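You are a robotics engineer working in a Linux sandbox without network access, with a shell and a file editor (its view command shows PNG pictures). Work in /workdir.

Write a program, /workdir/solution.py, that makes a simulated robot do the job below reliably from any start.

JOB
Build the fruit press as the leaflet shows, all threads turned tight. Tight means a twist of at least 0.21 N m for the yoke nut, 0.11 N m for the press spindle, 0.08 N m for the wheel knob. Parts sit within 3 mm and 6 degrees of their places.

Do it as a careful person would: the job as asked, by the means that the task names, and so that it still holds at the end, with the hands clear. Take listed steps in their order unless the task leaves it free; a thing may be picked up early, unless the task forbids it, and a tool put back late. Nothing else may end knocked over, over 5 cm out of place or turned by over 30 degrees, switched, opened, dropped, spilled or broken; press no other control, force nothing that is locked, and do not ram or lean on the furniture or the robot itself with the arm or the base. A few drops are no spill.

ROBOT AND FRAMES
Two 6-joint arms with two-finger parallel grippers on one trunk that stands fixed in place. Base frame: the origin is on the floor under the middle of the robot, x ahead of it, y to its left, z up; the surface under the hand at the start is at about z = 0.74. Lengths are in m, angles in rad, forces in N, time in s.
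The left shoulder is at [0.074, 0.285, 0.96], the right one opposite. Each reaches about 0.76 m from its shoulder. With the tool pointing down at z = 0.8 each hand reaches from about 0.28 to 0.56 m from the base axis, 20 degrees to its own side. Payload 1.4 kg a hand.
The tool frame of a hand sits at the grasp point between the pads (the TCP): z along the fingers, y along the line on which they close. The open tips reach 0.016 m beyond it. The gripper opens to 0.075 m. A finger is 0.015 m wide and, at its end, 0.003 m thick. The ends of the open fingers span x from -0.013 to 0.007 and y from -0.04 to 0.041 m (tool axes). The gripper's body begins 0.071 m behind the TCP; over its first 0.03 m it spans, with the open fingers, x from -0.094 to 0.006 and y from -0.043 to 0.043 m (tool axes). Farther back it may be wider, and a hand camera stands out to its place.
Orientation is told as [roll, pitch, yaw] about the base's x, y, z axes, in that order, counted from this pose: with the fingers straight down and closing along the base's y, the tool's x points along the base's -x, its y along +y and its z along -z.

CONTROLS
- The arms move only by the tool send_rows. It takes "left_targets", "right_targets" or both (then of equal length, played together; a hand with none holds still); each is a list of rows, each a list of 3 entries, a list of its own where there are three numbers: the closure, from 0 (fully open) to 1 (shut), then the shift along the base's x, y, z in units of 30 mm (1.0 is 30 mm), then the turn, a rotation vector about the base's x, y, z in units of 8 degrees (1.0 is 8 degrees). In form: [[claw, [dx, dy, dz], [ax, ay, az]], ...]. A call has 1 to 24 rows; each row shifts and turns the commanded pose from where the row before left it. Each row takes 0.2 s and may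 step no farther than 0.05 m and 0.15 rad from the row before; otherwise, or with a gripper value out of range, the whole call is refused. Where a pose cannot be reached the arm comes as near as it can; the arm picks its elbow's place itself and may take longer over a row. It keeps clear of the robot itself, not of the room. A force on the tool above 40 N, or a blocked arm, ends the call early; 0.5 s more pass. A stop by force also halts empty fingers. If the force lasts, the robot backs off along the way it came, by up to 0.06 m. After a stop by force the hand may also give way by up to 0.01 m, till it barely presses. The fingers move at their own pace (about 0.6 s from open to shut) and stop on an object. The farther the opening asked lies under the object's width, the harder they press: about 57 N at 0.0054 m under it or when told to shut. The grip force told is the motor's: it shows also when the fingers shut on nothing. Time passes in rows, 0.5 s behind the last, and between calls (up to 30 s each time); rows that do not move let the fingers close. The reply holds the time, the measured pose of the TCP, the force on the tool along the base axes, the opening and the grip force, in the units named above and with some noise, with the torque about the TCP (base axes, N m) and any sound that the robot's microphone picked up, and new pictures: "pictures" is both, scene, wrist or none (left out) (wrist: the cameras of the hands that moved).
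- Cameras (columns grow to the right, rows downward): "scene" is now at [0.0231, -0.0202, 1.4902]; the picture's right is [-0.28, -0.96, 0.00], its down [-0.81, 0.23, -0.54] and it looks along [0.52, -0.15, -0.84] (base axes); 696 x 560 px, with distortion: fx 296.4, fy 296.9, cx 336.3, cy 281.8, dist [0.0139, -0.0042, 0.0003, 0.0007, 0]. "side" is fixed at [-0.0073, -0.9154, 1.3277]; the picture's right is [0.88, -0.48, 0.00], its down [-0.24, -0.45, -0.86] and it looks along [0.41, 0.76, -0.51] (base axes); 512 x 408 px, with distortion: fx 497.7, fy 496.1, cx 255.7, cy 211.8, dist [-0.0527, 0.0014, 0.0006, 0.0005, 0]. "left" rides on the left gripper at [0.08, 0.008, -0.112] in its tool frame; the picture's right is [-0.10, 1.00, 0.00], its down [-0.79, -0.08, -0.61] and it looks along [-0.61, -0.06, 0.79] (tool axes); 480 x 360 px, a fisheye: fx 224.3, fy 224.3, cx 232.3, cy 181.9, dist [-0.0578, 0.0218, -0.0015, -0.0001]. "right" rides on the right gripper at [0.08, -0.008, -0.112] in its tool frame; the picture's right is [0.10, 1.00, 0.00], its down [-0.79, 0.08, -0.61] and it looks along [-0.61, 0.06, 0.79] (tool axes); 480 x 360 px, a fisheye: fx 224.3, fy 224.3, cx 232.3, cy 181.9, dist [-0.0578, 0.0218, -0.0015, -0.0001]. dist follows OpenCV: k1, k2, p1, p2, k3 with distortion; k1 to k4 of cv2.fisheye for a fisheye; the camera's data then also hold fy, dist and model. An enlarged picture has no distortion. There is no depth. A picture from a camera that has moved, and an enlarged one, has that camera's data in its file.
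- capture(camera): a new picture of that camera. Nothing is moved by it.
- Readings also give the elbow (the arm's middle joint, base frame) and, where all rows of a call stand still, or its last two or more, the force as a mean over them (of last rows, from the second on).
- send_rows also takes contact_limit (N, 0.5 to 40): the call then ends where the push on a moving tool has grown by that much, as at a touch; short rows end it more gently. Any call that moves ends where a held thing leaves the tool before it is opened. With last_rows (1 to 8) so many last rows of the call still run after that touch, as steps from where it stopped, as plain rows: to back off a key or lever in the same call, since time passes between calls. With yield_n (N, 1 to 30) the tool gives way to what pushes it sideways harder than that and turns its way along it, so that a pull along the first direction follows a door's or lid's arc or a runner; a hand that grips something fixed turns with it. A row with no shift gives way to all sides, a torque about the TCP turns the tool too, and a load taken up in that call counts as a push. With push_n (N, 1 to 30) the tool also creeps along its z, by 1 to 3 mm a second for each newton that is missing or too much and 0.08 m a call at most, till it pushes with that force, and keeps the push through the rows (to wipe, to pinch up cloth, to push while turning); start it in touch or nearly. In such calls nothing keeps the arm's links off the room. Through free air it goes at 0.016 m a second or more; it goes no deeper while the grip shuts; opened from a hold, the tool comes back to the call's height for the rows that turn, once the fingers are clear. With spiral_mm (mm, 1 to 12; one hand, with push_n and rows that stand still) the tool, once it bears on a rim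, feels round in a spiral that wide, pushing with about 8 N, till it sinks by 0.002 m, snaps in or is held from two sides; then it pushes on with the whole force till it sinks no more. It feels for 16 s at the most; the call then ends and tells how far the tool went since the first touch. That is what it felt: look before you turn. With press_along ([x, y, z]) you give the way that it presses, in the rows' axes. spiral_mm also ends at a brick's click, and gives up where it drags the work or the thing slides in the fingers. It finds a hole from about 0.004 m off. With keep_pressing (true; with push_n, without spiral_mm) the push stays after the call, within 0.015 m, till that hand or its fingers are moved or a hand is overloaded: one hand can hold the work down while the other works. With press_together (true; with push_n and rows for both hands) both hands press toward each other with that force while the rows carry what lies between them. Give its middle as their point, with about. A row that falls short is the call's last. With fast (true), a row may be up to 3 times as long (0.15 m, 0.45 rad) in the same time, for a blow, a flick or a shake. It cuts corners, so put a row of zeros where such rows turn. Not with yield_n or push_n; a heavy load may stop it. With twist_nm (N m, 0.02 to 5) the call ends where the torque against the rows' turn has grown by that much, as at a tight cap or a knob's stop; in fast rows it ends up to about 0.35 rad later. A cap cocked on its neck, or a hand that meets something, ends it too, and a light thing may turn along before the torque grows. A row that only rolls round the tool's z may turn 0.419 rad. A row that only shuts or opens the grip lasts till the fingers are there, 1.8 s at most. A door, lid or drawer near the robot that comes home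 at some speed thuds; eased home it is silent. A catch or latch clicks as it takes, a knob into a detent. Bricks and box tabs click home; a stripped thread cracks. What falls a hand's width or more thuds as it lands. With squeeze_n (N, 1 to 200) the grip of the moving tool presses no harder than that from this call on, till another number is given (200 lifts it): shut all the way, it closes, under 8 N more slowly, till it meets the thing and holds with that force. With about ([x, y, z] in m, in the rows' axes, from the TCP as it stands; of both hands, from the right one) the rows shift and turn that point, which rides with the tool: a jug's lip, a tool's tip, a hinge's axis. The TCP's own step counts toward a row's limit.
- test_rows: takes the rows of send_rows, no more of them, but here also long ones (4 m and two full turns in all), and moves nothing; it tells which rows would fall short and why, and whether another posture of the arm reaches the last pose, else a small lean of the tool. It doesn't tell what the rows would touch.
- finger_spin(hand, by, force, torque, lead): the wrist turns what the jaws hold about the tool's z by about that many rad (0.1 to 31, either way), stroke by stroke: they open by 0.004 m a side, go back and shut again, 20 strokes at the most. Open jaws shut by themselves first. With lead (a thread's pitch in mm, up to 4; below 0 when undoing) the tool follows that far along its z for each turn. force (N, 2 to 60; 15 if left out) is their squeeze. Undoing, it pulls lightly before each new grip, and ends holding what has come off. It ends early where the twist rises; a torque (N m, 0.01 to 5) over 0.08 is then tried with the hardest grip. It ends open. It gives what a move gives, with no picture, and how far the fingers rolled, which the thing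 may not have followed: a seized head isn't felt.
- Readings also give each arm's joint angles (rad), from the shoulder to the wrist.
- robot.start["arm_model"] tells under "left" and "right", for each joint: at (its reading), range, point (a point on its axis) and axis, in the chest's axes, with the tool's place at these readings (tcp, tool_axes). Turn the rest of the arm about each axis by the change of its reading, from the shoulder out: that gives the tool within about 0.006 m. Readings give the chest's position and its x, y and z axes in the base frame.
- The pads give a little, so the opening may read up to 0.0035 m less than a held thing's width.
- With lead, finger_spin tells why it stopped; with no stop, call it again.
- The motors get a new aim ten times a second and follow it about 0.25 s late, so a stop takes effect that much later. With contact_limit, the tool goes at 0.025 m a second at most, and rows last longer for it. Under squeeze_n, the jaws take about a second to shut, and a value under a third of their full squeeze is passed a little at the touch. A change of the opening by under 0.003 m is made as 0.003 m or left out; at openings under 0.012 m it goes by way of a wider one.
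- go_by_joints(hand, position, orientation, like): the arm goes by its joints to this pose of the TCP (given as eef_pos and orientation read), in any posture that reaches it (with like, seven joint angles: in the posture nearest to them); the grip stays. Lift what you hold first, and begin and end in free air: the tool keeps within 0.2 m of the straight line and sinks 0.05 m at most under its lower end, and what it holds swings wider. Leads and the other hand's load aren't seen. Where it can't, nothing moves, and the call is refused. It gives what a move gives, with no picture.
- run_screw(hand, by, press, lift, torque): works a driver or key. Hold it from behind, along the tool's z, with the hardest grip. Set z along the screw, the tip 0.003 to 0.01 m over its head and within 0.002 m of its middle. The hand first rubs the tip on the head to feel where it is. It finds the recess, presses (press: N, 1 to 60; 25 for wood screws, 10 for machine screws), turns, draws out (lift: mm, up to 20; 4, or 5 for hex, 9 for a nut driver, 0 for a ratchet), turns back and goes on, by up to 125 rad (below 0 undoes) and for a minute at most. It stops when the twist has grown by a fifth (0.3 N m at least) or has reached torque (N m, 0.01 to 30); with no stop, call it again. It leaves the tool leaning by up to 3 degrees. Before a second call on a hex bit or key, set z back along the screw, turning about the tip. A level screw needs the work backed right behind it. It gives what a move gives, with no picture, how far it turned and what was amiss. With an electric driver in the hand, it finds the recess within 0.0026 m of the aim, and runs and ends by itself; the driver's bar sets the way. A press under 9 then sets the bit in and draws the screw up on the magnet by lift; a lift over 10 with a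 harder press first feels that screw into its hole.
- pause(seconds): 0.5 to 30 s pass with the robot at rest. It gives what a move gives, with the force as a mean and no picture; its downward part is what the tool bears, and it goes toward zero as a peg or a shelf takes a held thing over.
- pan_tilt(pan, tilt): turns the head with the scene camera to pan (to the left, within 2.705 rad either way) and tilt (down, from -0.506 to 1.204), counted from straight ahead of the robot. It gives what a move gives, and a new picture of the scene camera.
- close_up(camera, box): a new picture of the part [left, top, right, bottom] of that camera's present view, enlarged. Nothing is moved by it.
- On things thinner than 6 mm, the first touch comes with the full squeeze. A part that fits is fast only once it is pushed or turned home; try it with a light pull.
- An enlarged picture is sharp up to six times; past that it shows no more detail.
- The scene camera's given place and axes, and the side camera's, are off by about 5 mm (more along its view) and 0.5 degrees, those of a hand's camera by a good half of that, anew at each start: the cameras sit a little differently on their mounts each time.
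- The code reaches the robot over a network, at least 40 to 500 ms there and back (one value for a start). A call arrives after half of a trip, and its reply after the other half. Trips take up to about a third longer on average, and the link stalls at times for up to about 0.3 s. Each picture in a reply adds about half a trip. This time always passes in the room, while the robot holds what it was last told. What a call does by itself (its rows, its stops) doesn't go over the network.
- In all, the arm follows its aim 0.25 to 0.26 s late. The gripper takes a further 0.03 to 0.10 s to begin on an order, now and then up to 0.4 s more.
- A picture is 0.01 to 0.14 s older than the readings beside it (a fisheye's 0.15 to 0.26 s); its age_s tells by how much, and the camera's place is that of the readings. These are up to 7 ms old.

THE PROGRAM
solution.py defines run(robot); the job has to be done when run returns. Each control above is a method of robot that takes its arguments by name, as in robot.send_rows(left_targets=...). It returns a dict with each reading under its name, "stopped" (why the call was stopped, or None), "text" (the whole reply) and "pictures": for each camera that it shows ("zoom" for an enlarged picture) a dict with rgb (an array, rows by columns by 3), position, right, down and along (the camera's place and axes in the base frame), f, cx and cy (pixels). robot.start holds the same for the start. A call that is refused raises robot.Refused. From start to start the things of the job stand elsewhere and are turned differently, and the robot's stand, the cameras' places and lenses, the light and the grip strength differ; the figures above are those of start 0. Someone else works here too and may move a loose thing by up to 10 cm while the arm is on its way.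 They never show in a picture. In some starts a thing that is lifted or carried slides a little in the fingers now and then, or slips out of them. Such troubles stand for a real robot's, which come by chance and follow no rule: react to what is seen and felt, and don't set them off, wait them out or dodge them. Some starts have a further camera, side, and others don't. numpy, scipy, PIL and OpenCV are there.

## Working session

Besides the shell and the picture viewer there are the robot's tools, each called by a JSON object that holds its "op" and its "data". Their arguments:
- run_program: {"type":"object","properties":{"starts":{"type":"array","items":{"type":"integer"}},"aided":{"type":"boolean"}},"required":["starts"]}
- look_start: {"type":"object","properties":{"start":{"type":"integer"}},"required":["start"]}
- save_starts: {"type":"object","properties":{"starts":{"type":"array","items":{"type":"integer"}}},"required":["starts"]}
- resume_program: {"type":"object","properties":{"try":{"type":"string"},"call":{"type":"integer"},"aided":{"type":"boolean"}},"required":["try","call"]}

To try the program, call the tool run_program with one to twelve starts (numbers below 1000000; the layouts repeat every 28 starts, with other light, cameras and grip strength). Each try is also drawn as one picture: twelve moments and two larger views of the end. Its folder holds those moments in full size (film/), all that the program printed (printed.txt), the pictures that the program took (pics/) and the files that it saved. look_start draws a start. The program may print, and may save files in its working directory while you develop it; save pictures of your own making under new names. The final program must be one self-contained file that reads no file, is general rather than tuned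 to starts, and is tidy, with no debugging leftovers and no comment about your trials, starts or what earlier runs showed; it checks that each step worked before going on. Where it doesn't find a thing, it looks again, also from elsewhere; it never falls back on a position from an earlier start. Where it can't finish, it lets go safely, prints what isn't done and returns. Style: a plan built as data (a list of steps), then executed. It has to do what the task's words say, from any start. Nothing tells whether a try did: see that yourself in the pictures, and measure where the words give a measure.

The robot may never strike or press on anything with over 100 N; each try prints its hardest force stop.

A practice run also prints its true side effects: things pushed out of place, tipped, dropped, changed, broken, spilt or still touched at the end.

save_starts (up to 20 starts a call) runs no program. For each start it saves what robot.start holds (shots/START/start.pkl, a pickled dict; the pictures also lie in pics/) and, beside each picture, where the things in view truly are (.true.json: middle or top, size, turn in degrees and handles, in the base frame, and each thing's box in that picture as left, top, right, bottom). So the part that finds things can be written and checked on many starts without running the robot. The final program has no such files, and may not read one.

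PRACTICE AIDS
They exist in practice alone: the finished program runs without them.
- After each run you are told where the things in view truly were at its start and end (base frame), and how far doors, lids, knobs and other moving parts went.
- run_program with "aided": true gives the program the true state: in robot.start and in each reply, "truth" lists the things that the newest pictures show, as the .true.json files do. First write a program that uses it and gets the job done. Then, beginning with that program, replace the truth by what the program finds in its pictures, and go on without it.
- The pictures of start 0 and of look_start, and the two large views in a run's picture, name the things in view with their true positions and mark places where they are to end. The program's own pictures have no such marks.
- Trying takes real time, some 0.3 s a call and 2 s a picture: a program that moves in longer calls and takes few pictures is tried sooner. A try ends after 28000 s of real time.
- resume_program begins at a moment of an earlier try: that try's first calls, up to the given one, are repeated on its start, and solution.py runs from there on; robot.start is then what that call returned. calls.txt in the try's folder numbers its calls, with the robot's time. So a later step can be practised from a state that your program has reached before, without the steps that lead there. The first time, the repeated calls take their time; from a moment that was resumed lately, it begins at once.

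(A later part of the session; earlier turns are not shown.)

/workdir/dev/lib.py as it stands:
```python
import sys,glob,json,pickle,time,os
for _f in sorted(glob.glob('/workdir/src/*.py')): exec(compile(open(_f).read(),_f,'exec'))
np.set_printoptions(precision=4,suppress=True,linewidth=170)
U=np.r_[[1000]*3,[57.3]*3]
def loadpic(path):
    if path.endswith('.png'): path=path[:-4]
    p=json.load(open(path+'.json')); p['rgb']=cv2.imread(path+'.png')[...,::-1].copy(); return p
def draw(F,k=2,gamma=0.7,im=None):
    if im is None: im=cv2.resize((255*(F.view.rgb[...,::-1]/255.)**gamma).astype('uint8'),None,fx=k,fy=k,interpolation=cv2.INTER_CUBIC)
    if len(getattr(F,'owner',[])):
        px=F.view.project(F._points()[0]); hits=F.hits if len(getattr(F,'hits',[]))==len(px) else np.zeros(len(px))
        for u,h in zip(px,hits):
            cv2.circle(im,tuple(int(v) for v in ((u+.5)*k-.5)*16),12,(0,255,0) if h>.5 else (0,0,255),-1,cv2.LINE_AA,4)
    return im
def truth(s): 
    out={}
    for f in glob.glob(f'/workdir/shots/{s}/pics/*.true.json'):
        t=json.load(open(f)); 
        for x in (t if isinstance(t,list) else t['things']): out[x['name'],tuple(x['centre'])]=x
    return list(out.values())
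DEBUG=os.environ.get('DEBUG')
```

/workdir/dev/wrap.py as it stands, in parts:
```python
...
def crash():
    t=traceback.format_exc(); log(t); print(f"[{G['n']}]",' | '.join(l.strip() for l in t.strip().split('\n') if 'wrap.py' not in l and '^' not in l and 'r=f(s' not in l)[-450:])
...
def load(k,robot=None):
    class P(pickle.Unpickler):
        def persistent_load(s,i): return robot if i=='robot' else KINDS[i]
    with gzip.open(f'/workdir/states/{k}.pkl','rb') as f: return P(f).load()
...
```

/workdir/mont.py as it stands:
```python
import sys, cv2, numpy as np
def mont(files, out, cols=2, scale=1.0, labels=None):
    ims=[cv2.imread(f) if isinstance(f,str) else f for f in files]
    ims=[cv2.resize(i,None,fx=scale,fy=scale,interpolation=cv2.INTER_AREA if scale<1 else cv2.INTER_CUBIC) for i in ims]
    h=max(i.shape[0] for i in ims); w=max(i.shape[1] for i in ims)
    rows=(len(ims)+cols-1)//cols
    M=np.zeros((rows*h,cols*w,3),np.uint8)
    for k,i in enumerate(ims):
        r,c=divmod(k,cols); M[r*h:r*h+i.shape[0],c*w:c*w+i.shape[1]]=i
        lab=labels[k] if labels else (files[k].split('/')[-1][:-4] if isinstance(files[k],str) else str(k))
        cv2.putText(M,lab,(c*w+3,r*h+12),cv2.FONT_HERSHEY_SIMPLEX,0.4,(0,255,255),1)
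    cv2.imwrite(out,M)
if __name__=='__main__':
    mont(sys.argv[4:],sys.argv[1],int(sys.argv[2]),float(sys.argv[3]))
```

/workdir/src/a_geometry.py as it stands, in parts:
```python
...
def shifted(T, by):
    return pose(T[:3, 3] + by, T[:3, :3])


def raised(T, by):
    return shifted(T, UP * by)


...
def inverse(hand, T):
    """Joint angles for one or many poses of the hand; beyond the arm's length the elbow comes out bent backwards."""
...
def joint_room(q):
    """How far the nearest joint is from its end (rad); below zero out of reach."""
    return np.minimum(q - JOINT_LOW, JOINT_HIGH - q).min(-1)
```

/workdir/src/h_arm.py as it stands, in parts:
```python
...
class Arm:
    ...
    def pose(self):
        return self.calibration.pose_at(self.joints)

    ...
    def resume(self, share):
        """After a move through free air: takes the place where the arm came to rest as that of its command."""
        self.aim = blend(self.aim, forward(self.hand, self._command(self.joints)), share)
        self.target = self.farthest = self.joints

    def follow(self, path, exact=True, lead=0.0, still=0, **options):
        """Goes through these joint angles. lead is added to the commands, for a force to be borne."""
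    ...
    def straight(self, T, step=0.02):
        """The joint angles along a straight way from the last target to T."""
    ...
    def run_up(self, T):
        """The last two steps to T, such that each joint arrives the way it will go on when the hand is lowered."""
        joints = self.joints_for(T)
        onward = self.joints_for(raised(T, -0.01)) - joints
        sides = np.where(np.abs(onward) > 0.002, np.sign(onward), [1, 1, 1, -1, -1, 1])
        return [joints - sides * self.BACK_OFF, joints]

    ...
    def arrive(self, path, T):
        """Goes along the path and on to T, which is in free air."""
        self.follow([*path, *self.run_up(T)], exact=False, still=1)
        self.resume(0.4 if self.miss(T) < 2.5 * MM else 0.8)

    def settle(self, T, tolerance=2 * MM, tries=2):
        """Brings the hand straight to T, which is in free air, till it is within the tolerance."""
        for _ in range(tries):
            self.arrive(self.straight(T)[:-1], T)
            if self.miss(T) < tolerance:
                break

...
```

{"op": "run_program", "data": {"starts": [5,2]}}

```text
start 5: the program ran to its end; ended at 37 s after 22 calls; force stops 0; side effects: none; picture: runs/014_start5/film.png
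truly, at the start (base frame, m): press base middle [0.42, -0.23, 0.826], turned -109.0 degrees; sieve base middle [0.43, 0.038, 0.749], turned -111.0 degrees; beech stave middle [0.214, -0.414, 0.786], turned -17.0 degrees; beech stave middle [0.198, -0.466, 0.786], turned -17.0 degrees; beech stave middle [0.181, -0.519, 0.786], turned -17.0 degrees; beech stave middle [0.165, -0.571, 0.786], turned -17.0 degrees; beech stave middle [0.149, -0.624, 0.786], turned -17.0 degrees; beech stave middle [0.267, -0.43, 0.786], turned -17.0 degrees; beech stave middle [0.251, -0.483, 0.786], turned -17.0 degrees; beech stave middle [0.235, -0.535, 0.786], turned -17.0 degrees; beech stave middle [0.219, -0.588, 0.786], turned -17.0 degrees; beech stave middle [0.202, -0.64, 0.786], turned -17.0 degrees; top hoop middle [0.555, -0.082, 0.747], turned -118.0 degrees; press block middle [0.437, -0.461, 0.782], turned -91.0 degrees; thrust cap middle [0.224, -0.26, 0.748], turned 135.0 degrees; press yoke middle [0.32, -0.497, 0.752], turned -100.0 degrees
truly, at the end (base frame, m): press base middle [0.42, -0.23, 0.826], turned -109.0 degrees; sieve base middle [0.385, -0.038, 0.749], turned -111.0 degrees; beech stave middle [0.214, -0.414, 0.786], turned -17.0 degrees; beech stave middle [0.198, -0.466, 0.786], turned -17.0 degrees; beech stave middle [0.181, -0.519, 0.786], turned -17.0 degrees; beech stave middle [0.165, -0.571, 0.786], turned -17.0 degrees; beech stave middle [0.149, -0.624, 0.786], turned -17.0 degrees; beech stave middle [0.267, -0.43, 0.786], turned -17.0 degrees; beech stave middle [0.251, -0.483, 0.786], turned -17.0 degrees; beech stave middle [0.235, -0.535, 0.786], turned -17.0 degrees; beech stave middle [0.219, -0.588, 0.786], turned -17.0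 degrees; beech stave middle [0.202, -0.64, 0.786], turned -17.0 degrees; top hoop middle [0.555, -0.082, 0.747], turned -118.0 degrees; press block middle [0.437, -0.461, 0.782], turned -91.0 degrees; thrust cap middle [0.224, -0.26, 0.748], turned 135.0 degrees; press yoke middle [0.32, -0.497, 0.752], turned -100.0 degrees
[22] j_job.py", line 258, in do | self.carry(thing, self.planner.move(thing, free)) | File "/workdir/src/j_job.py", line 198, in carry | arm.hold = self.reach_for(thing, move.take) | File "/workdir/src/j_job.py", line 119, in reach_for | self.sight(arm, thing, np.vstack([apply(thing.pose, thing.kind.shape.skin[::5]), arm.pose[:3, 3]])) | File "/workdir/src/j_job.py", line 83, in sight | raise Missing(thing) | lib.Missing: the sieve is not where it was

start 2: the program ran to its end; ended at 294 s after 218 calls; force stops 0; side effects: fp stave7 is still touched; picture: runs/014_start2/film.png
truly, at the start (base frame, m): press base middle [0.446, -0.197, 0.826], turned -91.0 degrees; sieve base middle [0.41, 0.061, 0.749], turned -99.0 degrees; beech stave middle [0.225, -0.325, 0.786], turned -19.0 degrees; beech stave middle [0.207, -0.377, 0.786], turned -19.0 degrees; beech stave middle [0.189, -0.429, 0.786], turned -19.0 degrees; beech stave middle [0.171, -0.481, 0.786], turned -19.0 degrees; beech stave middle [0.153, -0.533, 0.786], turned -19.0 degrees; beech stave middle [0.277, -0.343, 0.786], turned -19.0 degrees; beech stave middle [0.26, -0.395, 0.786], turned -19.0 degrees; beech stave middle [0.242, -0.447, 0.786], turned -19.0 degrees; beech stave middle [0.224, -0.499, 0.786], turned -19.0 degrees; beech stave middle [0.206, -0.551, 0.786], turned -19.0 degrees; top hoop middle [0.598, 0.056, 0.747], turned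 101.0 degrees; press block middle [0.489, -0.438, 0.782], turned -177.0 degrees; thrust cap middle [0.255, -0.255, 0.748], turned -90.0 degrees; press yoke middle [0.321, -0.468, 0.752], turned -97.0 degrees
truly, at the end (base frame, m): press base middle [0.428, -0.198, 0.826], turned -91.0 degrees; sieve base middle [0.441, -0.198, 0.771], turned -56.0 degrees; beech stave middle [0.225, -0.325, 0.786], turned -19.0 degrees; beech stave middle [0.207, -0.377, 0.786], turned -19.0 degrees; beech stave middle [0.189, -0.429, 0.786], turned -19.0 degrees; beech stave middle [0.171, -0.481, 0.786], turned -19.0 degrees; beech stave middle [0.153, -0.533, 0.786], turned -19.0 degrees; beech stave middle [0.469, -0.239, 0.803], turned -56.0 degrees; beech stave middle [0.472, -0.159, 0.803], turned 52.0 degrees; beech stave middle [0.391, -0.209, 0.805], turned -165.0 degrees; beech stave middle [0.224, -0.499, 0.786], turned -19.0 degrees; beech stave middle [0.206, -0.551, 0.786], turned -19.0 degrees; top hoop middle [0.598, 0.056, 0.747], turned 101.0 degrees; press block middle [0.489, -0.438, 0.782], turned -177.0 degrees; thrust cap middle [0.255, -0.255, 0.748], turned -90.0 degrees; press yoke middle [0.321, -0.468, 0.752], turned -97.0 degrees
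[218] ceback (most recent call last): | File "solution.py", line 9, in run | log('STEP',step.text); job.do(step) | File "/workdir/src/j_job.py", line 258, in do | self.carry(thing, self.planner.move(thing, free)) | File "/workdir/src/j_job.py", line 201, in carry | self.put(thing, move) | File "/workdir/src/j_job.py", line 177, in put | raise Failed(f'the {thing.name} does not go all the way down') | lib.Failed: the stave 8 does not go all the way down
```

```bash
cd /workdir; cut -c1-170 runs/014_start2/log.txt | grep -v '^ \|Traceback' | sed -n '7,110p'
```

```text
[13] missing []
[13] STATE prepared 8b1451faeff1 call 6 t 8.4
[13] PULL (-29.6 -4.7 0.0)
[13] STATE pull 8b1451faeff1 call 6 t 8.4
[14]  r rows17 z231 lag (0.1 0.3 -2.4) (0.1 0.3 0.2) F (0 -0 1) M (0.05 0.08 -0.03) w70.0
[15]  LOOK r corr (-4.3 7.4 -0.0) (1.5 1.3 2.1) sieve:478/0.58 base:329/0.61 rack:166/0.81 hoop:138/0.80 yoke:121/0.67 holder:73/0.29 0.3s
[16]  r rows18 z234 lag (1.3 -0.6 0.6) (0.3 0.1 -0.1) F (-0 0 0) M (0.02 0.01 -0.02) w70.0
[17]  LOOK r corr (-2.3 -1.1 -0.5) (0.5 0.8 0.1) rack:324/0.83 yoke:193/0.77 block:131/0.93 holder:105/0.82 base:93/0.33 spindle:74/0.35 0.2s
[18]  r rows20 z230 lag (0.2 0.4 -2.7) (-0.4 1.0 0.5) F (-0 -1 1) M (0.03 0.00 0.01) w70.0
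[19]  LOOK r corr (1.6 -0.8 0.8) (-0.6 0.0 -0.1) base:368/0.64 sieve:294/0.59 rack:185/0.78 yoke:153/0.80 hoop:105/0.81 block:76/0.86 0.2s
[21]  r rows29 z65 lag (-2.7 -1.2 0.6) (-0.1 1.5 -0.4) F (-1 0 1) M (0.01 0.01 -0.05) w24.4
[22]  LOOK r corr (0.6 0.1 0.9) (-0.6 0.1 0.3) base:1005/0.79(-0.4 -0.4 0.0) hoop:211/0.80 wheel:13/0.98 0.2s
[23]  r rows3 z61 lag (1.0 0.1 2.1) (0.1 -0.2 0.1) F (0 -1 2) M (0.01 0.05 0.03) w24.4
[24]  r rows5 z41 lag (-1.8 -1.0 -0.5) (-0.1 0.0 -0.3) F (0 -1 2) M (0.00 0.02 -0.01) w24.4
[25]  r rows1 z40 lag (2.5 0.4 -0.4) (-0.3 -0.3 1.5) F (0 -1 1) M (0.16 0.08 0.37) w3.4
[26]  r rows3 z38 lag (14.6 2.9 -1.8) (1.1 -2.4 0.1) F (12 2 -5) M (-0.03 0.31 -0.17) w3.7
[27]  r rows3 z38 lag (18.4 5.0 -2.2) (1.3 -3.1 0.1) F (14 2 -7) M (-0.10 0.28 -0.07) w3.8
[28]  r rows2 z37 lag (13.7 4.7 -3.4) (1.2 -2.4 0.0) F (14 2 -5) M (-0.01 0.20 -0.09) w3.8
[29]  r rows2 z37 lag (11.4 4.6 -3.4) (1.2 -1.7 -0.1) F (16 1 -8) M (0.09 0.12 0.03) w3.7
[30]  r rows2 z37 lag (2.8 3.5 -3.2) (0.9 -0.4 -0.2) F (14 3 -4) M (-0.03 0.11 0.01) w3.5
[31]  r rows5 z40 lag (6.6 2.7 -0.6) (0.4 -0.7 -0.1) F (0 -0 -2) M (-0.04 0.18 -0.09) w3.4
[32]  r rows1 z41 lag (-2.3 -1.0 1.3) (-0.4 0.9 -0.1) F (-1 -0 0) M (0.03 -0.03 0.00) w24.2
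[33]  r rows6 z69 lag (-0.2 -3.0 5.2) (-0.3 0.2 0.2) F (-1 1 -2) M (0.03 0.01 0.01) w24.2
[34]  LOOK r corr (2.1 0.9 2.6) (0.2 -0.4 -0.2) base:1163/0.79(2.8 0.6 0.0) hoop:194/0.78 nut:36/0.79 sieve:31/0.59 wheel:29/0.79 0.2s
[34] STEP lay the sieve in the dish
[34] CARRY sieve right tilt 0/0 gaps 10/10 cost 1.0 to press base (0 0 22)
[34] STATE carry 9d53b3a9a71c call 33 t 52.5
[35]  r rows4 z130 lag (-1.5 -3.2 3.6) (-0.2 -0.0 0.3) F (-0 -1 -2) M (-0.01 -0.03 0.02) w24.2
[37]  r rows26 z50 lag (-4.8 -4.6 1.0) (0.1 0.3 0.3) F (-1 -0 1) M (0.01 0.02 -0.03) w34.3
[38]  LOOK r corr (0.4 -4.3 -0.8) (-0.5 0.0 -0.1) sieve:2064/0.84(0.2 0.7 0.0) 0.3s
[39]  r rows3 z46 lag (-0.9 3.1 2.2) (0.3 -0.1 0.1) F (0 -0 1) M (-0.01 0.02 -0.02) w34.3
[40]  r rows3 z43 lag (-0.9 0.4 -0.8) (0.1 -0.1 0.1) F (-0 -0 1) M (0.06 0.04 -0.02) w34.3
[41]  r rows5 z19 lag (-0.6 -2.8 -2.2) (-0.3 0.2 -0.0) F (0 -0 -0) M (0.00 0.02 -0.03) w34.3
[42]  r rows1 z19 lag (0.5 1.2 0.3) (0.4 0.2 0.2) F (-2 0 1) M (-0.05 -0.20 0.03) w14.6
[42] STATE put 1adba380112e call 42 t 66.2
[43]  r rows7 z123 lag (4.3 -3.3 -7.0) (-1.1 0.1 0.1) F (-2 -1 -5) M (-0.08 -0.01 0.01) w14.6
[44]  r rows21 z75 lag (1.3 1.9 -3.6) (-0.1 0.3 0.1) F (2 -0 -2) M (-0.11 -0.04 0.00) w14.6
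[45]  LOOK r corr (1.7 2.7 0.5) (0.6 -0.0 -0.1) base:578/0.75(-0.8 -0.2 0.0) hoop:12/0.86 held 1869/0.80 d(-0.4 -0.0 -0.8 -0.2 -0.3 -1.3) 0.2s
[46]  r rows4 z48 lag (-0.3 0.5 -2.2) (-0.1 0.1 0.0) F (-0 -1 -2) M (-0.07 -0.02 0.02) w14.6
[47]  r rows3 z48 lag (1.7 -0.2 -2.4) (0.1 -0.1 -0.1) F (-2 0 -1) M (-0.13 -0.06 -0.03) w14.6
[48]  LOOK r corr (0.4 0.5 0.0) (-0.2 -0.1 0.0) base:816/0.66(-0.1 -0.6 0.0) held 1870/0.78 d(0.0 -0.0 0.1 -0.0 0.0 0.0) 0.2s
[49]  r rows3 z46 lag (-1.6 -0.5 -4.4) (-0.2 0.6 -0.0) F (3 0 -1) M (-0.08 0.08 0.00) w14.6
[50]  r rows3 z48 lag (-1.0 0.3 -1.9) (0.4 0.2 0.0) F (1 -1 -3) M (-0.14 -0.06 -0.03) w14.6
[51]  r rows5 z43 lag (0.0 0.7 5.1) (-0.1 -0.4 -0.1) F (-0 -0 -2) M (-0.08 -0.05 0.00) w14.6
[52]  r rows2 z43 lag (-0.1 0.7 5.1) (-0.1 -0.4 -0.1) F (-1 -0 -2) M (-0.06 -0.02 0.02) w14.6
[53]  r rows1 z43 lag (-0.2 0.3 -0.1) (-0.1 0.1 0.0) F (-0 -1 1) M (0.01 -0.04 -0.02) w34.6
[54]  r rows6 z77 lag (3.1 0.7 6.7) (0.2 -0.2 -0.2) F (-1 -0 -2) M (0.02 0.00 0.00) w34.6
[55]  LOOK r corr (-0.6 0.0 1.2) (-0.1 -0.0 -0.3) sieve:2129/0.75(0.2 0.1 0.3) base:980/0.66(0.4 -0.3 0.0) 0.3s
[55] PLACED sieve (0.2 0.4 0.3 -0.0 -0.2 -0.5)
[55] STEP stand stave 10 in a pocket
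[55] CARRY stave 10 right tilt 0/0 gaps 10/10 cost 1.1 to sieve (-15 -48 3)
[55] STATE carry 35ec75f133f7 call 54 t 83.9
[56]  r rows3 z133 lag (3.2 0.6 6.5) (0.2 -0.2 -0.4) F (-2 -0 -2) M (0.02 -0.08 0.02) w34.6
[57]  r rows13 z120 lag (-0.2 0.9 4.5) (0.5 0.9 -0.1) F (-0 -0 1) M (0.00 0.01 0.00) w27.6
[58]  LOOK r corr (-2.0 1.1 -1.3) (0.3 0.0 -0.1) 10:267/0.73(0.4 1.4 -0.0) rack:229/0.75(-0.3 -0.6 0.0) cap:110/0.69 yoke:38/0.93 5:30/0.80 0.1s
[59]  r rows3 z113 lag (1.6 1.5 2.5) (0.4 -0.3 0.2) F (-0 -1 1) M (0.04 0.01 0.01) w27.6
[60]  r rows3 z110 lag (-0.6 0.4 -0.1) (-0.4 0.3 -0.1) F (1 -0 1) M (0.04 0.02 -0.03) w27.6
[61]  r rows5 z88 lag (-2.3 -1.2 -0.5) (-0.1 0.2 0.0) F (-0 1 1) M (-0.03 0.04 0.00) w27.6
[62]  r rows1 z87 lag (0.4 -0.4 -0.9) (0.3 -0.3 -0.1) F (0 -0 2) M (-0.01 0.04 -0.03) w7.0
[62] STATE put 85b8b44d2b32 call 62 t 94.1
[63]  r rows7 z193 lag (3.4 -0.3 3.5) (0.3 -0.7 -0.1) F (-1 1 -2) M (-0.01 -0.07 -0.01) w7.0
[64]  r rows16 z186 lag (1.9 -0.5 0.9) (-0.4 -0.5 -0.0) F (-2 -1 0) M (0.02 0.01 -0.02) w7.0
[65]  LOOK r corr (-0.4 -0.7 0.4) (-0.1 0.2 0.1) base:431/0.79(-0.1 0.2 0.0) sieve:907/0.82 held 183/0.84 d(-0.3 0.0 0.8 -0.4 -0.6 -0.1) 0.2s
[66]  r rows3 z182 lag (1.2 -0.2 -2.0) (-0.2 0.1 0.1) F (-1 0 0) M (0.05 0.00 0.00) w7.0
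[67]  r rows6 z173 lag (1.4 1.9 0.6) (0.2 -0.1 0.2) F (3 0 -0) M (-0.01 0.04 -0.03) w7.0
[68]  r rows5 z123 lag (0.2 1.2 -0.2) (0.0 0.2 -0.0) F (0 0 0) M (0.01 0.02 0.00) w7.0
[69]  LOOK r corr (0.2 -0.0 -0.2) (0.0 -0.0 -0.1) base:359/0.77(-0.0 0.1 0.0) sieve:762/0.82 held 190/0.82 d(-0.2 -0.1 0.3 0.2 0.0 -0.1) 0.2s
[70]  r rows3 z119 lag (-2.0 -0.0 -4.2) (-0.2 0.5 0.2) F (-3 -1 0) M (0.05 0.04 0.01) w7.0
[71]  r rows3 z124 lag (0.9 -1.4 1.1) (-0.1 0.1 -0.1) F (-2 -0 0) M (0.00 0.01 -0.04) w7.0
[72]  r rows5 z112 lag (0.5 -0.6 1.2) (-0.2 -0.2 -0.0) F (0 0 1) M (-0.02 0.02 -0.03) w7.0
[73]  r rows4 z103 lag (0.4 -0.7 3.2) (-0.1 -0.6 0.1) F (0 -1 2) M (-0.07 -0.01 -0.04) w7.0
[74]  r rows1 z101 lag (-1.1 0.3 -1.6) (0.1 0.3 0.0) F (-2 -0 0) M (-0.04 0.03 -0.03) w27.8
[75]  r rows6 z133 lag (2.9 2.4 2.1) (0.5 -0.3 0.1) F (2 -0 -2) M (-0.06 0.00 0.03) w27.8
[76]  LOOK r corr (-0.5 1.2 -0.6) (0.4 0.1 0.0) sieve:902/0.79(0.2 -0.1 -0.1) base:418/0.78(0.1 -0.1 0.0) 10:239/0.81(0.1 0.1 -0.2) 0.2s
[76] PLACED stave 10 (-0.3 0.3 -0.1 0.3 0.1 -0.1)
[76] STEP stand stave 9 in a pocket
[76] CARRY stave 9 right tilt 0/0 gaps 10/10 cost 1.2 to sieve (50 0 3)
[76] STATE carry aa22c7b2b488 call 75 t 113.2
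[77]  r rows1 z133 lag (2.1 2.9 2.1) (0.6 -0.2 0.1) F (-1 0 -2) M (-0.02 -0.05 -0.02) w27.8
[79]  r rows29 z113 lag (0.5 3.7 -1.6) (-0.0 0.6 -0.1) F (-1 0 1) M (0.04 0.03 0.00) w27.8
[80]  LOOK r corr (-1.2 -0.6 0.7) (-0.0 -0.2 -0.2) rack:286/0.69(-0.7 0.3 0.0) 9:267/0.75(-0.5 -0.2 -0.0) 8:114/0.59 yoke:12/0.98 3:12/0.70 0.1s
[81]  r rows3 z111 lag (-0.4 0.5 0.5) (0.1 0.0 0.1) F (2 -1 0) M (0.05 0.04 0.00) w27.8
[82]  r rows5 z89 lag (-0.6 0.2 1.3) (-0.1 0.2 -0.3) F (-0 0 2) M (0.02 -0.01 0.02) w27.8
[83]  r rows1 z88 lag (-0.7 0.1 -0.9) (-0.1 -0.2 0.0) F (1 -0 2) M (0.03 0.03 -0.01) w7.0
[83] STATE put 0c2aaf0b06c9 call 83 t 125.7
[84]  r rows7 z195 lag (2.2 -2.3 3.4) (-0.7 -1.0 -0.1) F (0 -0 -2) M (-0.03 -0.02 0.00) w7.0
[85]  r rows20 z187 lag (0.9 -2.7 0.2) (0.5 -0.2 0.1) F (-2 -1 -0) M (0.02 0.00 0.01) w7.0
[86]  LOOK r corr (-0.4 0.2 -0.4) (-0.0 0.0 0.1) base:403/0.73(0.3 0.1 0.0) sieve:790/0.81 10:100/0.83 held 191/0.84 d(0.1 -0.0 1.3 0.1 -0.4 0.0) 0.2s
[87]  r rows3 z185 lag (1.1 0.0 -0.2) (0.1 -0.1 -0.0) F (-0 -0 0) M (0.00 0.01 -0.02) w7.0
[88]  r rows5 z174 lag (1.2 0.4 0.6) (0.1 -0.3 0.2) F (4 1 2) M (0.00 0.00 -0.02) w7.0
[89]  r rows5 z125 lag (1.0 -1.0 1.1) (0.2 -0.2 -0.1) F (1 -0 0) M (0.01 0.06 0.00) w7.0
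[90]  r rows3 z125 lag (2.2 0.1 0.2) (-0.1 -0.5 0.1) F (-0 -0 0) M (0.00 0.00 -0.03) w7.0
[91]  LOOK r corr (0.6 -0.3 -0.4) (-0.2 -0.1 -0.0) base:351/0.76(0.0 -0.1 0.0) sieve:710/0.84 held 196/0.80 d(-0.5 -0.0 0.8 -0.1 -0.1 -0.0) 0.2s
[92]  r rows3 z119 lag (-2.9 -1.3 -4.3) (-0.0 0.5 -0.1) F (2 1 1) M (0.04 -0.03 -0.02) w7.0
[93]  r rows3 z125 lag (-0.1 -0.7 2.0) (0.2 0.1 0.1) F (-1 -2 0) M (0.05 0.02 -0.04) w7.0
[94]  r rows5 z112 lag (0.5 0.2 0.5) (-0.2 0.0 -0.2) F (0 -1 1) M (0.02 0.05 0.01) w7.0
[95]  r rows4 z103 lag (0.3 0.1 2.8) (-0.2 -0.0 -0.2) F (1 -0 1) M (-0.02 0.01 0.01) w7.0
[96]  r rows1 z102 lag (-0.3 0.1 -1.2) (-0.0 0.2 -0.1) F (1 -0 -0) M (-0.02 0.04 0.01) w27.8
[97]  r rows6 z132 lag (1.8 1.8 0.6) (0.1 -0.4 0.1) F (0 -1 -1) M (0.00 0.01 0.02) w27.8
[98]  LOOK r corr (0.0 0.2 0.1) (-0.1 -0.1 -0.0) sieve:774/0.81(0.4 -0.2 0.1) base:422/0.75(0.5 -0.3 0.0) 9:248/0.69(-1.5 1.2 2.4) 10:17/0.67 0.2s
[98] PLACED stave 9 (0.1 2.7 2.3 0.5 -0.2 0.5)
[98] CARRY stave 9 right tilt 0/0 gaps 10/10 cost 1.3 to sieve (50 0 3)
[98] STATE carry 7ecb8c8a3b22 call 97 t 146.4
[99]  r rows1 z134 lag (1.8 1.9 0.4) (0.0 -0.4 0.2) F (1 0 -1) M (0.01 -0.05 0.01) w27.8
```

```bash
cd /workdir; cut -c1-150 runs/014_start2/log.txt | grep -v '^ \|Traceback' | sed -n '111,400p' | grep 'LOOK\|PLACED\|CARRY\|STATE put\|STEP' | cut -c1-150 | tail -42;  cut -c1-110 runs/014_start2/log.txt | grep -v '^ \|Traceback' | tail -9; python3 mont.py v/a.jpg 3 0.75 runs/014_start2/ov/0069.jpg runs/014_start2/ov/0091.jpg runs/014_start2/ov/0098.jpg runs/014_start2/ov/0045.jpg runs/014_start2/ov/0048.jpg runs/014_start2/ov/0058.jpg
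```

```text
[101]  LOOK r corr (-0.1 -0.1 0.1) (-0.0 0.0 -0.0) sieve:688/0.81(0.0 -0.1 -0.1) base:386/0.77(-0.0 -0.0 0.0) 9:246/0.63(0.5 -0.4 -0.7) 0.2s
[103] STATE put 11fb8e65fd7a call 103 t 152.2
[106]  LOOK r corr (-0.3 -0.1 0.0) (-0.1 0.1 0.0) base:418/0.76(-0.0 -0.1 0.0) sieve:804/0.82 10:108/0.82 held 186/0.84 d(0.9 -0.1 -1.4 0.0 -0.6 -0.1)
[111]  LOOK r corr (0.6 -0.5 -0.8) (-0.0 -0.1 -0.1) base:344/0.75(-0.2 0.2 0.0) sieve:715/0.82 held 192/0.75 d(0.2 0.0 -0.2 0.0 0.1 -0.0) 0.2s
[118]  LOOK r corr (-0.1 0.4 0.6) (0.1 -0.0 0.0) sieve:770/0.82(0.2 -0.1 -0.0) base:422/0.76(0.2 -0.1 0.0) 9:213/0.70(0.7 -0.7 -1.0) 0.2s
[118] PLACED stave 9 (-0.1 -1.2 -1.0 -0.6 -0.1 -0.2)
[118] STEP stand stave 8 in a pocket
[118] CARRY stave 8 right tilt 1/0 gaps 10/10 cost 1.2 to sieve (-40 29 3)
[120]  LOOK r corr (0.0 -1.4 0.7) (-0.1 -0.2 -0.3) rack:286/0.88(0.4 0.3 0.0) 8:267/0.57(0.5 0.1 0.0) 7:146/0.60 0.1s
[123] STATE put bbeb36ad70a9 call 123 t 178.0
[127]  LOOK r corr (-1.3 -0.4 -1.4) (0.0 0.3 -0.0) base:380/0.66(0.2 0.8 0.0) sieve:806/0.80 nut:56/0.83 held 183/0.75 d(3.2 0.1 1.2 -0.2 -1.2 0.3) 0.
[132]  LOOK r corr (0.7 0.2 -0.3) (0.1 -0.2 -0.0) base:307/0.64(-0.0 0.2 0.0) sieve:734/0.73 held 185/0.70 d(0.0 0.2 0.5 -0.2 -1.7 0.4) 0.2s
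[141]  LOOK r corr (-0.4 0.1 0.1) (0.1 0.1 -0.0) sieve:704/0.71(0.2 0.0 -0.1) base:384/0.67(0.2 0.0 0.0) 8:248/0.65(1.3 -2.9 3.1) 0.2s
[141] PLACED stave 8 (-0.3 4.0 3.3 1.4 -0.1 1.2)
[141] CARRY stave 8 right tilt 1/0 gaps 10/10 cost 1.3 to sieve (-40 29 3)
[144]  LOOK r corr (-0.1 -0.2 0.0) (-0.0 -0.0 -0.0) sieve:671/0.74(0.2 0.0 0.0) base:353/0.68(0.2 0.3 0.0) 8:244/0.64(0.3 -0.1 0.1) 0.2s
[147] STATE put acac3df9938f call 147 t 210.9
[150]  LOOK r corr (-0.3 -0.4 -0.2) (0.0 0.0 0.2) base:408/0.68(-0.1 0.2 0.0) sieve:827/0.80 nut:68/0.80 held 185/0.68 d(1.5 0.0 -2.5 0.4 -2.1 0.2) 0.
[155]  LOOK r corr (0.5 0.5 -0.2) (0.1 -0.1 -0.1) base:316/0.65(-0.0 0.1 0.0) sieve:767/0.73 held 214/0.68 d(-2.2 -0.7 2.4 0.3 1.3 1.0) 0.2s
[169]  LOOK r corr (-0.1 -0.0 -0.4) (-0.1 0.0 0.0) base:319/0.66(-0.1 -0.1 0.0) sieve:740/0.71 held 212/0.72 d(0.5 0.1 0.1 0.4 -0.2 -0.3) 0.1s
[184]  LOOK r corr (-0.0 -0.1 0.4) (0.0 -0.0 -0.1) base:320/0.65(0.2 0.3 0.0) sieve:751/0.71 held 210/0.74 d(0.4 -0.0 -0.6 0.1 -0.8 -0.0) 0.2s
[199]  LOOK r corr (-0.0 0.0 -0.1) (0.0 0.0 -0.0) base:317/0.65(-0.1 0.1 0.0) sieve:774/0.73 held 146/0.80 d(0.9 0.2 -1.4 0.1 -6.8 -0.2) 0.2s
[214]  LOOK r corr (0.5 0.2 0.4) (-0.1 -0.2 0.0) base:316/0.66(0.0 -0.2 0.0) sieve:734/0.68 held 125/0.70 d(-4.3 -0.3 1.1 -0.4 -0.7 0.4) 0.2s
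[212]  r rows3 z127 lag (-0.4 -0.6 -0.8) (-0.4 0.3 -0.2) F (2 -0 -1) M (0.01 0.00 -0.01) w7.0
[213]  r rows3 z130 lag (-0.9 -0.6 1.9) (0.1 -0.1 -0.1) F (-0 -0 0) M (0.08 -0.01 0.00) w7.0
[214]  LOOK r corr (0.5 0.2 0.4) (-0.1 -0.2 0.0) base:316/0.66(0.0 -0.2 0.0) sieve:734/0.68 held 125/0.70 d(-4
[215]  r rows3 z128 lag (0.4 0.1 1.8) (0.4 -0.1 0.0) F (-1 -0 1) M (-0.02 0.05 0.00) w7.0
[216]  r rows3 z128 lag (2.1 -0.2 1.9) (0.2 -0.6 0.2) F (1 1 1) M (-0.02 0.04 -0.01) w7.0
[217]  r rows5 z114 lag (0.3 -0.4 0.2) (-0.7 -0.3 -0.2) F (0 -1 1) M (-0.04 0.00 0.03) w7.0
[218]  r rows4 z110 lag (0.3 -0.2 7.0) (-1.0 -0.5 -0.0) F (0 0 4) M (0.09 0.08 0.11) w7.0
lib.Failed: the stave 8 does not go all the way down
```

View /workdir/v/a.jpg

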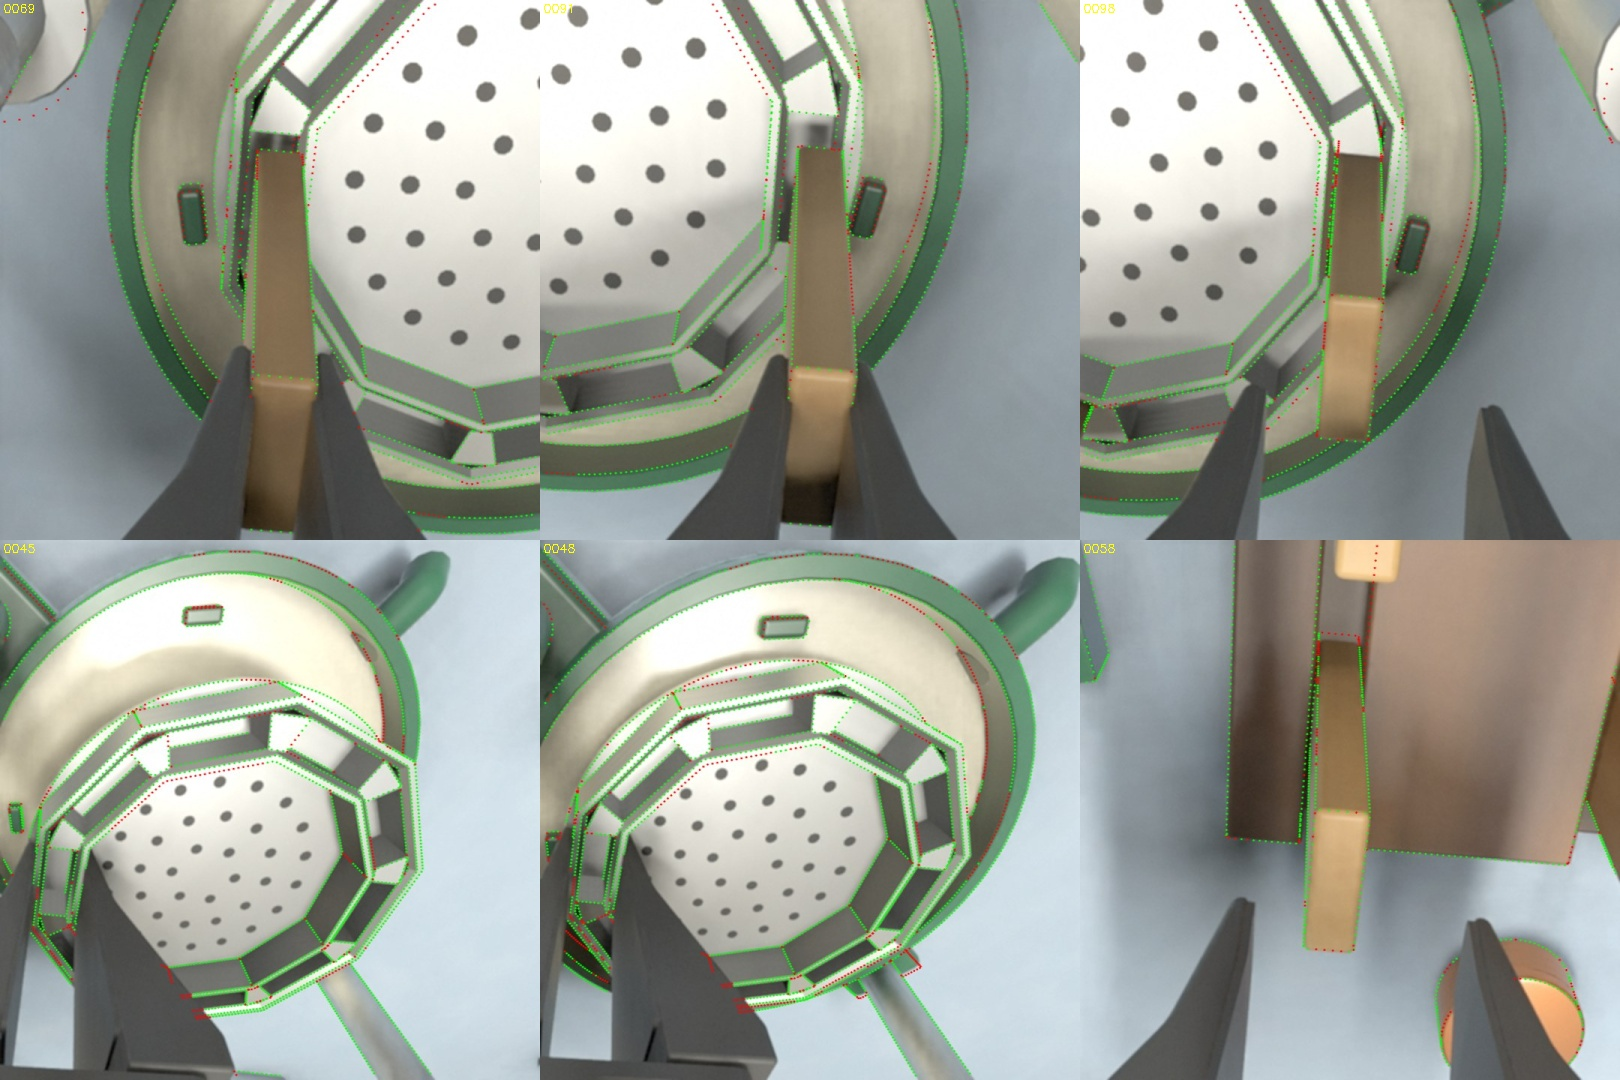

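```bash
cd /workdir; cat > solution.py <<'EOF'
import sys
sys.path.insert(0,'/workdir/dev')
from wrap import *
def run(robot):
    try:
        a=Arm(robot,'right'); l=Arm(robot,'left'); l.follow(np.linspace(l.joints,Job.PARKED['left'],14)[1:],exact=False)
        rng=np.random.default_rng(1); out=[]
        for T0 in (pose((0.42,-0.2,0.97),rz(0.5)),pose((0.5,-0.1,0.96),rz(-0.6))):
            a.arrive(a.straight(raised(T0,.03),0.04),raised(T0,.03)); a.settle(T0)
            for rep in range(8):
                for S in range(4):
                    T=shifted(T0,np.r_[rng.uniform(-1.5,1.5,2),0]*MM)
                    b,j=a.run_up(T); rec=[S]
                    for k in range(2):
                        if S==0: a.follow([b,j],exact=False,still=1)
                        if S==1: a.follow([b,b,*np.linspace(b,j,5)[1:]],still=1)
                        if S==2:
                            b2=j+2.5*(b-j); a.follow([b2,*np.linspace(b2,j,5)[1:]],still=1)
                        if S==3:
                            b2=a.run_up(raised(T,.012))[0]; a.follow([b2,*np.linspace(b2,j,5)[1:]],still=1)
                        rec.append(np.r_[(a.pose[:3,3]-T[:3,3])*1e3,(a.joints-j)*1e3]); a.resume(0.4)
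                    D=raised(T,-.006); a.follow(a.straight(D,.003),still=1); rec.append(np.r_[(a.pose[:3,3]-D[:3,3])*1e3,(a.joints-a.target)*1e3]); out.append(rec)
        pickle.dump(out,open('out.pkl','wb'))
    except Exception: crash()
EOF
```

```text
(no output)
```

{"op": "run_program", "data": {"starts": [2]}}

```text
start 2: the program ran to its end; ended at 3 s after 1 calls; force stops 0; side effects: none; picture: runs/015_start2/film.png
truly, at the start (base frame, m): press base middle [0.446, -0.197, 0.826], turned -91.0 degrees; sieve base middle [0.41, 0.061, 0.749], turned -99.0 degrees; beech stave middle [0.225, -0.325, 0.786], turned -19.0 degrees; beech stave middle [0.207, -0.377, 0.786], turned -19.0 degrees; beech stave middle [0.189, -0.429, 0.786], turned -19.0 degrees; beech stave middle [0.171, -0.481, 0.786], turned -19.0 degrees; beech stave middle [0.153, -0.533, 0.786], turned -19.0 degrees; beech stave middle [0.277, -0.343, 0.786], turned -19.0 degrees; beech stave middle [0.26, -0.395, 0.786], turned -19.0 degrees; beech stave middle [0.242, -0.447, 0.786], turned -19.0 degrees; beech stave middle [0.224, -0.499, 0.786], turned -19.0 degrees; beech stave middle [0.206, -0.551, 0.786], turned -19.0 degrees; top hoop middle [0.598, 0.056, 0.747], turned 101.0 degrees; press block middle [0.489, -0.438, 0.782], turned -177.0 degrees; thrust cap middle [0.255, -0.255, 0.748], turned -90.0 degrees; press yoke middle [0.321, -0.468, 0.752], turned -97.0 degrees
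truly, at the end (base frame, m): press base middle [0.446, -0.197, 0.826], turned -91.0 degrees; sieve base middle [0.41, 0.061, 0.749], turned -99.0 degrees; beech stave middle [0.225, -0.325, 0.786], turned -19.0 degrees; beech stave middle [0.207, -0.377, 0.786], turned -19.0 degrees; beech stave middle [0.189, -0.429, 0.786], turned -19.0 degrees; beech stave middle [0.171, -0.481, 0.786], turned -19.0 degrees; beech stave middle [0.153, -0.533, 0.786], turned -19.0 degrees; beech stave middle [0.277, -0.343, 0.786], turned -19.0 degrees; beech stave middle [0.26, -0.395, 0.786], turned -19.0 degrees; beech stave middle [0.242, -0.447, 0.786], turned -19.0 degrees; beech stave middle [0.224, -0.499, 0.786], turned -19.0 degrees; beech stave middle [0.206, -0.551, 0.786], turned -19.0 degrees; top hoop middle [0.598, 0.056, 0.747], turned 101.0 degrees; press block middle [0.489, -0.438, 0.782], turned -177.0 degrees; thrust cap middle [0.255, -0.255, 0.748], turned -90.0 degrees; press yoke middle [0.321, -0.468, 0.752], turned -97.0 degrees
[0] Traceback (most recent call last): | File "solution.py", line 9, in run | a.arrive(a.straight(raised(T0,.03),0.04),raised(T0,.03)); a.settle(T0) | File "/workdir/src/h_arm.py", line 169, in straight | raise Failed(f'the {self.hand} arm does not reach that far') | lib.Failed: the right arm does not reach that far
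```

```bash
cd /workdir; python3 -c "
import pickle,numpy as np
np.set_printoptions(precision=1,suppress=True,linewidth=170)
o=pickle.load(open('runs/015_start2/out.pkl','rb'))
for S in range(4):
  A=np.array([r[1:] for r in o if r[0]==S])
  for k in range(3): print(S,k,A[:,k].mean(0),A[:,k].std(0))
"; python3 mont.py v/a.jpg 3 0.7 runs/014_start2/ov/0120.jpg runs/014_start2/ov/0127.jpg runs/014_start2/ov/0132.jpg
```

```text
Traceback (most recent call last):
  File "<string>", line 4, in <module>
    o=pickle.load(open('runs/015_start2/out.pkl','rb'))
                  ~~~~^^^^^^^^^^^^^^^^^^^^^^^^^^^^^^^^
FileNotFoundError: [Errno 2] No such file or directory: 'runs/015_start2/out.pkl'
```

View /workdir/v/a.jpg

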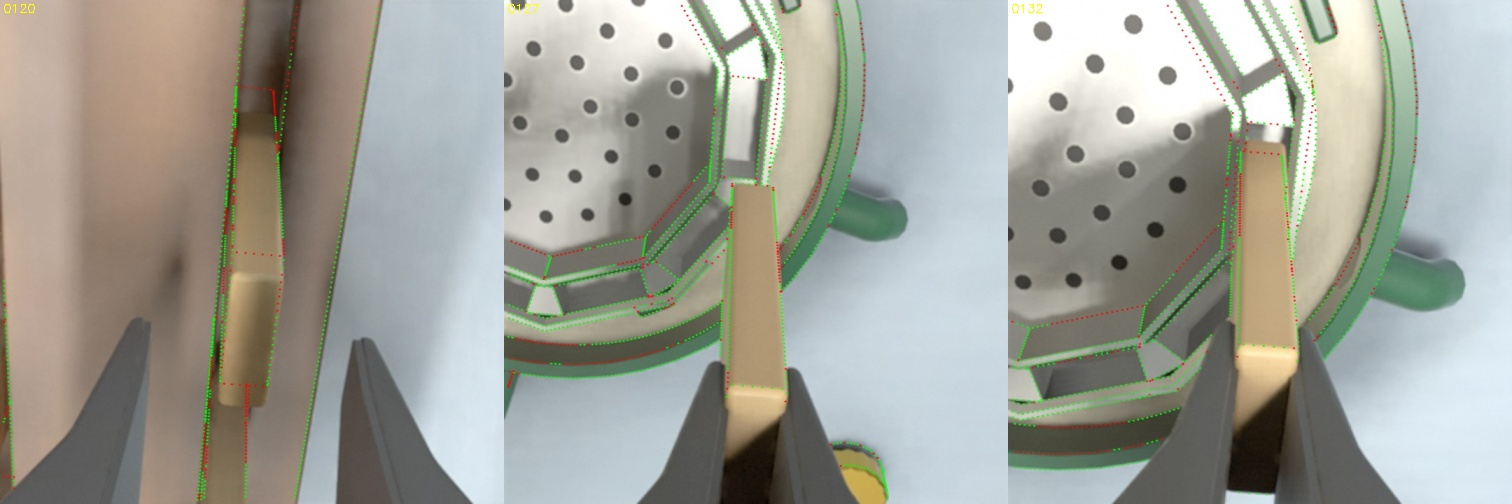

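```bash
cd /workdir; sed -i 's/pose((0.42,-0.2,0.97),rz(0.5)),pose((0.5,-0.1,0.96),rz(-0.6))/pose((0.40,-0.45,0.92),rz(0.)),pose((0.46,-0.47,0.88),rz(-0.6))/; s/a.arrive(a.straight(raised(T0,.03),0.04),raised(T0,.03))/a.arrive(np.linspace(a.joints,a.joints_for(raised(T0,.02)),10)[1:],raised(T0,.02))/' solution.py; cd dev; python3 -c "
from lib import *
for T in (pose((0.40,-0.45,0.94),rz(0.)),pose((0.46,-0.47,0.90),rz(-0.6))): print(joint_room(inverse('right',T)))"
```

```text
0.21913264774719
0.1446693152592593
```

{"op": "run_program", "data": {"starts": [2]}}

```text
start 2: the program ran to its end; ended at 367 s after 199 calls; force stops 0; side effects: none; picture: runs/016_start2/film.png
truly, at the start (base frame, m): press base middle [0.446, -0.197, 0.826], turned -91.0 degrees; sieve base middle [0.41, 0.061, 0.749], turned -99.0 degrees; beech stave middle [0.225, -0.325, 0.786], turned -19.0 degrees; beech stave middle [0.207, -0.377, 0.786], turned -19.0 degrees; beech stave middle [0.189, -0.429, 0.786], turned -19.0 degrees; beech stave middle [0.171, -0.481, 0.786], turned -19.0 degrees; beech stave middle [0.153, -0.533, 0.786], turned -19.0 degrees; beech stave middle [0.277, -0.343, 0.786], turned -19.0 degrees; beech stave middle [0.26, -0.395, 0.786], turned -19.0 degrees; beech stave middle [0.242, -0.447, 0.786], turned -19.0 degrees; beech stave middle [0.224, -0.499, 0.786], turned -19.0 degrees; beech stave middle [0.206, -0.551, 0.786], turned -19.0 degrees; top hoop middle [0.598, 0.056, 0.747], turned 101.0 degrees; press block middle [0.489, -0.438, 0.782], turned -177.0 degrees; thrust cap middle [0.255, -0.255, 0.748], turned -90.0 degrees; press yoke middle [0.321, -0.468, 0.752], turned -97.0 degrees
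truly, at the end (base frame, m): press base middle [0.446, -0.197, 0.826], turned -91.0 degrees; sieve base middle [0.41, 0.061, 0.749], turned -99.0 degrees; beech stave middle [0.225, -0.325, 0.786], turned -19.0 degrees; beech stave middle [0.207, -0.377, 0.786], turned -19.0 degrees; beech stave middle [0.189, -0.429, 0.786], turned -19.0 degrees; beech stave middle [0.171, -0.481, 0.786], turned -19.0 degrees; beech stave middle [0.153, -0.533, 0.786], turned -19.0 degrees; beech stave middle [0.277, -0.343, 0.786], turned -19.0 degrees; beech stave middle [0.26, -0.395, 0.786], turned -19.0 degrees; beech stave middle [0.242, -0.447, 0.786], turned -19.0 degrees; beech stave middle [0.224, -0.499, 0.786], turned -19.0 degrees; beech stave middle [0.206, -0.551, 0.786], turned -19.0 degrees; top hoop middle [0.598, 0.056, 0.747], turned 101.0 degrees; press block middle [0.489, -0.438, 0.782], turned -177.0 degrees; thrust cap middle [0.255, -0.255, 0.748], turned -90.0 degrees; press yoke middle [0.321, -0.468, 0.752], turned -97.0 degrees
```

```bash
cd /workdir; python3 -c "
import pickle,numpy as np
np.set_printoptions(precision=1,suppress=True,linewidth=170)
o=pickle.load(open('runs/016_start2/out.pkl','rb'))
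for S in range(4):
  A=np.array([r[1:] for r in o if r[0]==S])
  for k in range(3): print(S,k,A[:,k].mean(0),A[:,k].std(0))
"
```

```text
0 0 [ 0.5 -0.6 -0.6 -0.4  1.5 -0.3 -3.  -1.6  0.1] [ 1.6  1.1  2.   1.7  4.5 10.5  5.2  1.8  2.6]
0 1 [-0.4 -0.1 -0.6  0.2 -1.2  4.3 -2.9 -2.  -1.2] [ 1.6  1.   1.9  2.3  7.  12.1  5.8  1.   2.7]
0 2 [-0.   0.7  0.4  0.9  0.5 -2.3  3.3  1.6 -0.1] [1.6 0.8 1.7 1.1 5.7 9.8 4.2 2.1 1.8]
1 0 [-0.1  0.5 -0.4 -0.   1.5 -0.6  1.3  2.6  0.2] [ 1.3  0.8  1.3  1.9  5.7 11.6  6.5  2.2  2.8]
1 1 [-0.   0.2  0.2 -0.2 -1.2  0.8 -0.3  1.7 -0. ] [0.8 0.5 1.1 1.6 4.  7.1 4.7 2.  2.8]
1 2 [ 0.4  0.2  0.8  0.9  0.6 -4.5  3.2 -0.4  0.9] [0.8 0.7 0.9 1.8 4.  8.1 5.2 2.2 3. ]
2 0 [-0.2  0.2  0.1 -0.  -0.6  0.7  0.5  0.7 -0.5] [1.1 1.  0.9 2.4 3.4 8.  3.6 2.3 2.7]
2 1 [ 0.1  0.3  0.8  0.5 -0.1 -3.5  3.1  0.4 -0.8] [ 1.   0.7  1.6  1.7  5.3 12.1  7.3  2.7  2.1]
2 2 [-0.1  0.1  0.2  0.6 -0.4  0.1  0.6 -1.2  0.5] [0.7 0.6 1.2 1.3 3.3 4.9 3.8 2.2 2.8]
3 0 [-0.4  0.1 -0.3 -0.1  0.2  1.   0.4  0.3  1. ] [0.6 0.7 0.9 1.5 4.1 6.6 5.1 1.8 2.2]
3 1 [ 0.   0.3 -0.3  0.7  1.2 -0.5  0.6 -0.6 -1.1] [0.8 0.7 1.4 1.9 3.1 7.5 5.2 2.1 2.8]
3 2 [-0.  -0.1 -0.6  0.2  1.8 -0.4 -0.3 -1.  -0. ] [0.8 1.  1.2 2.2 3.  6.8 4.6 2.6 2.7]
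```

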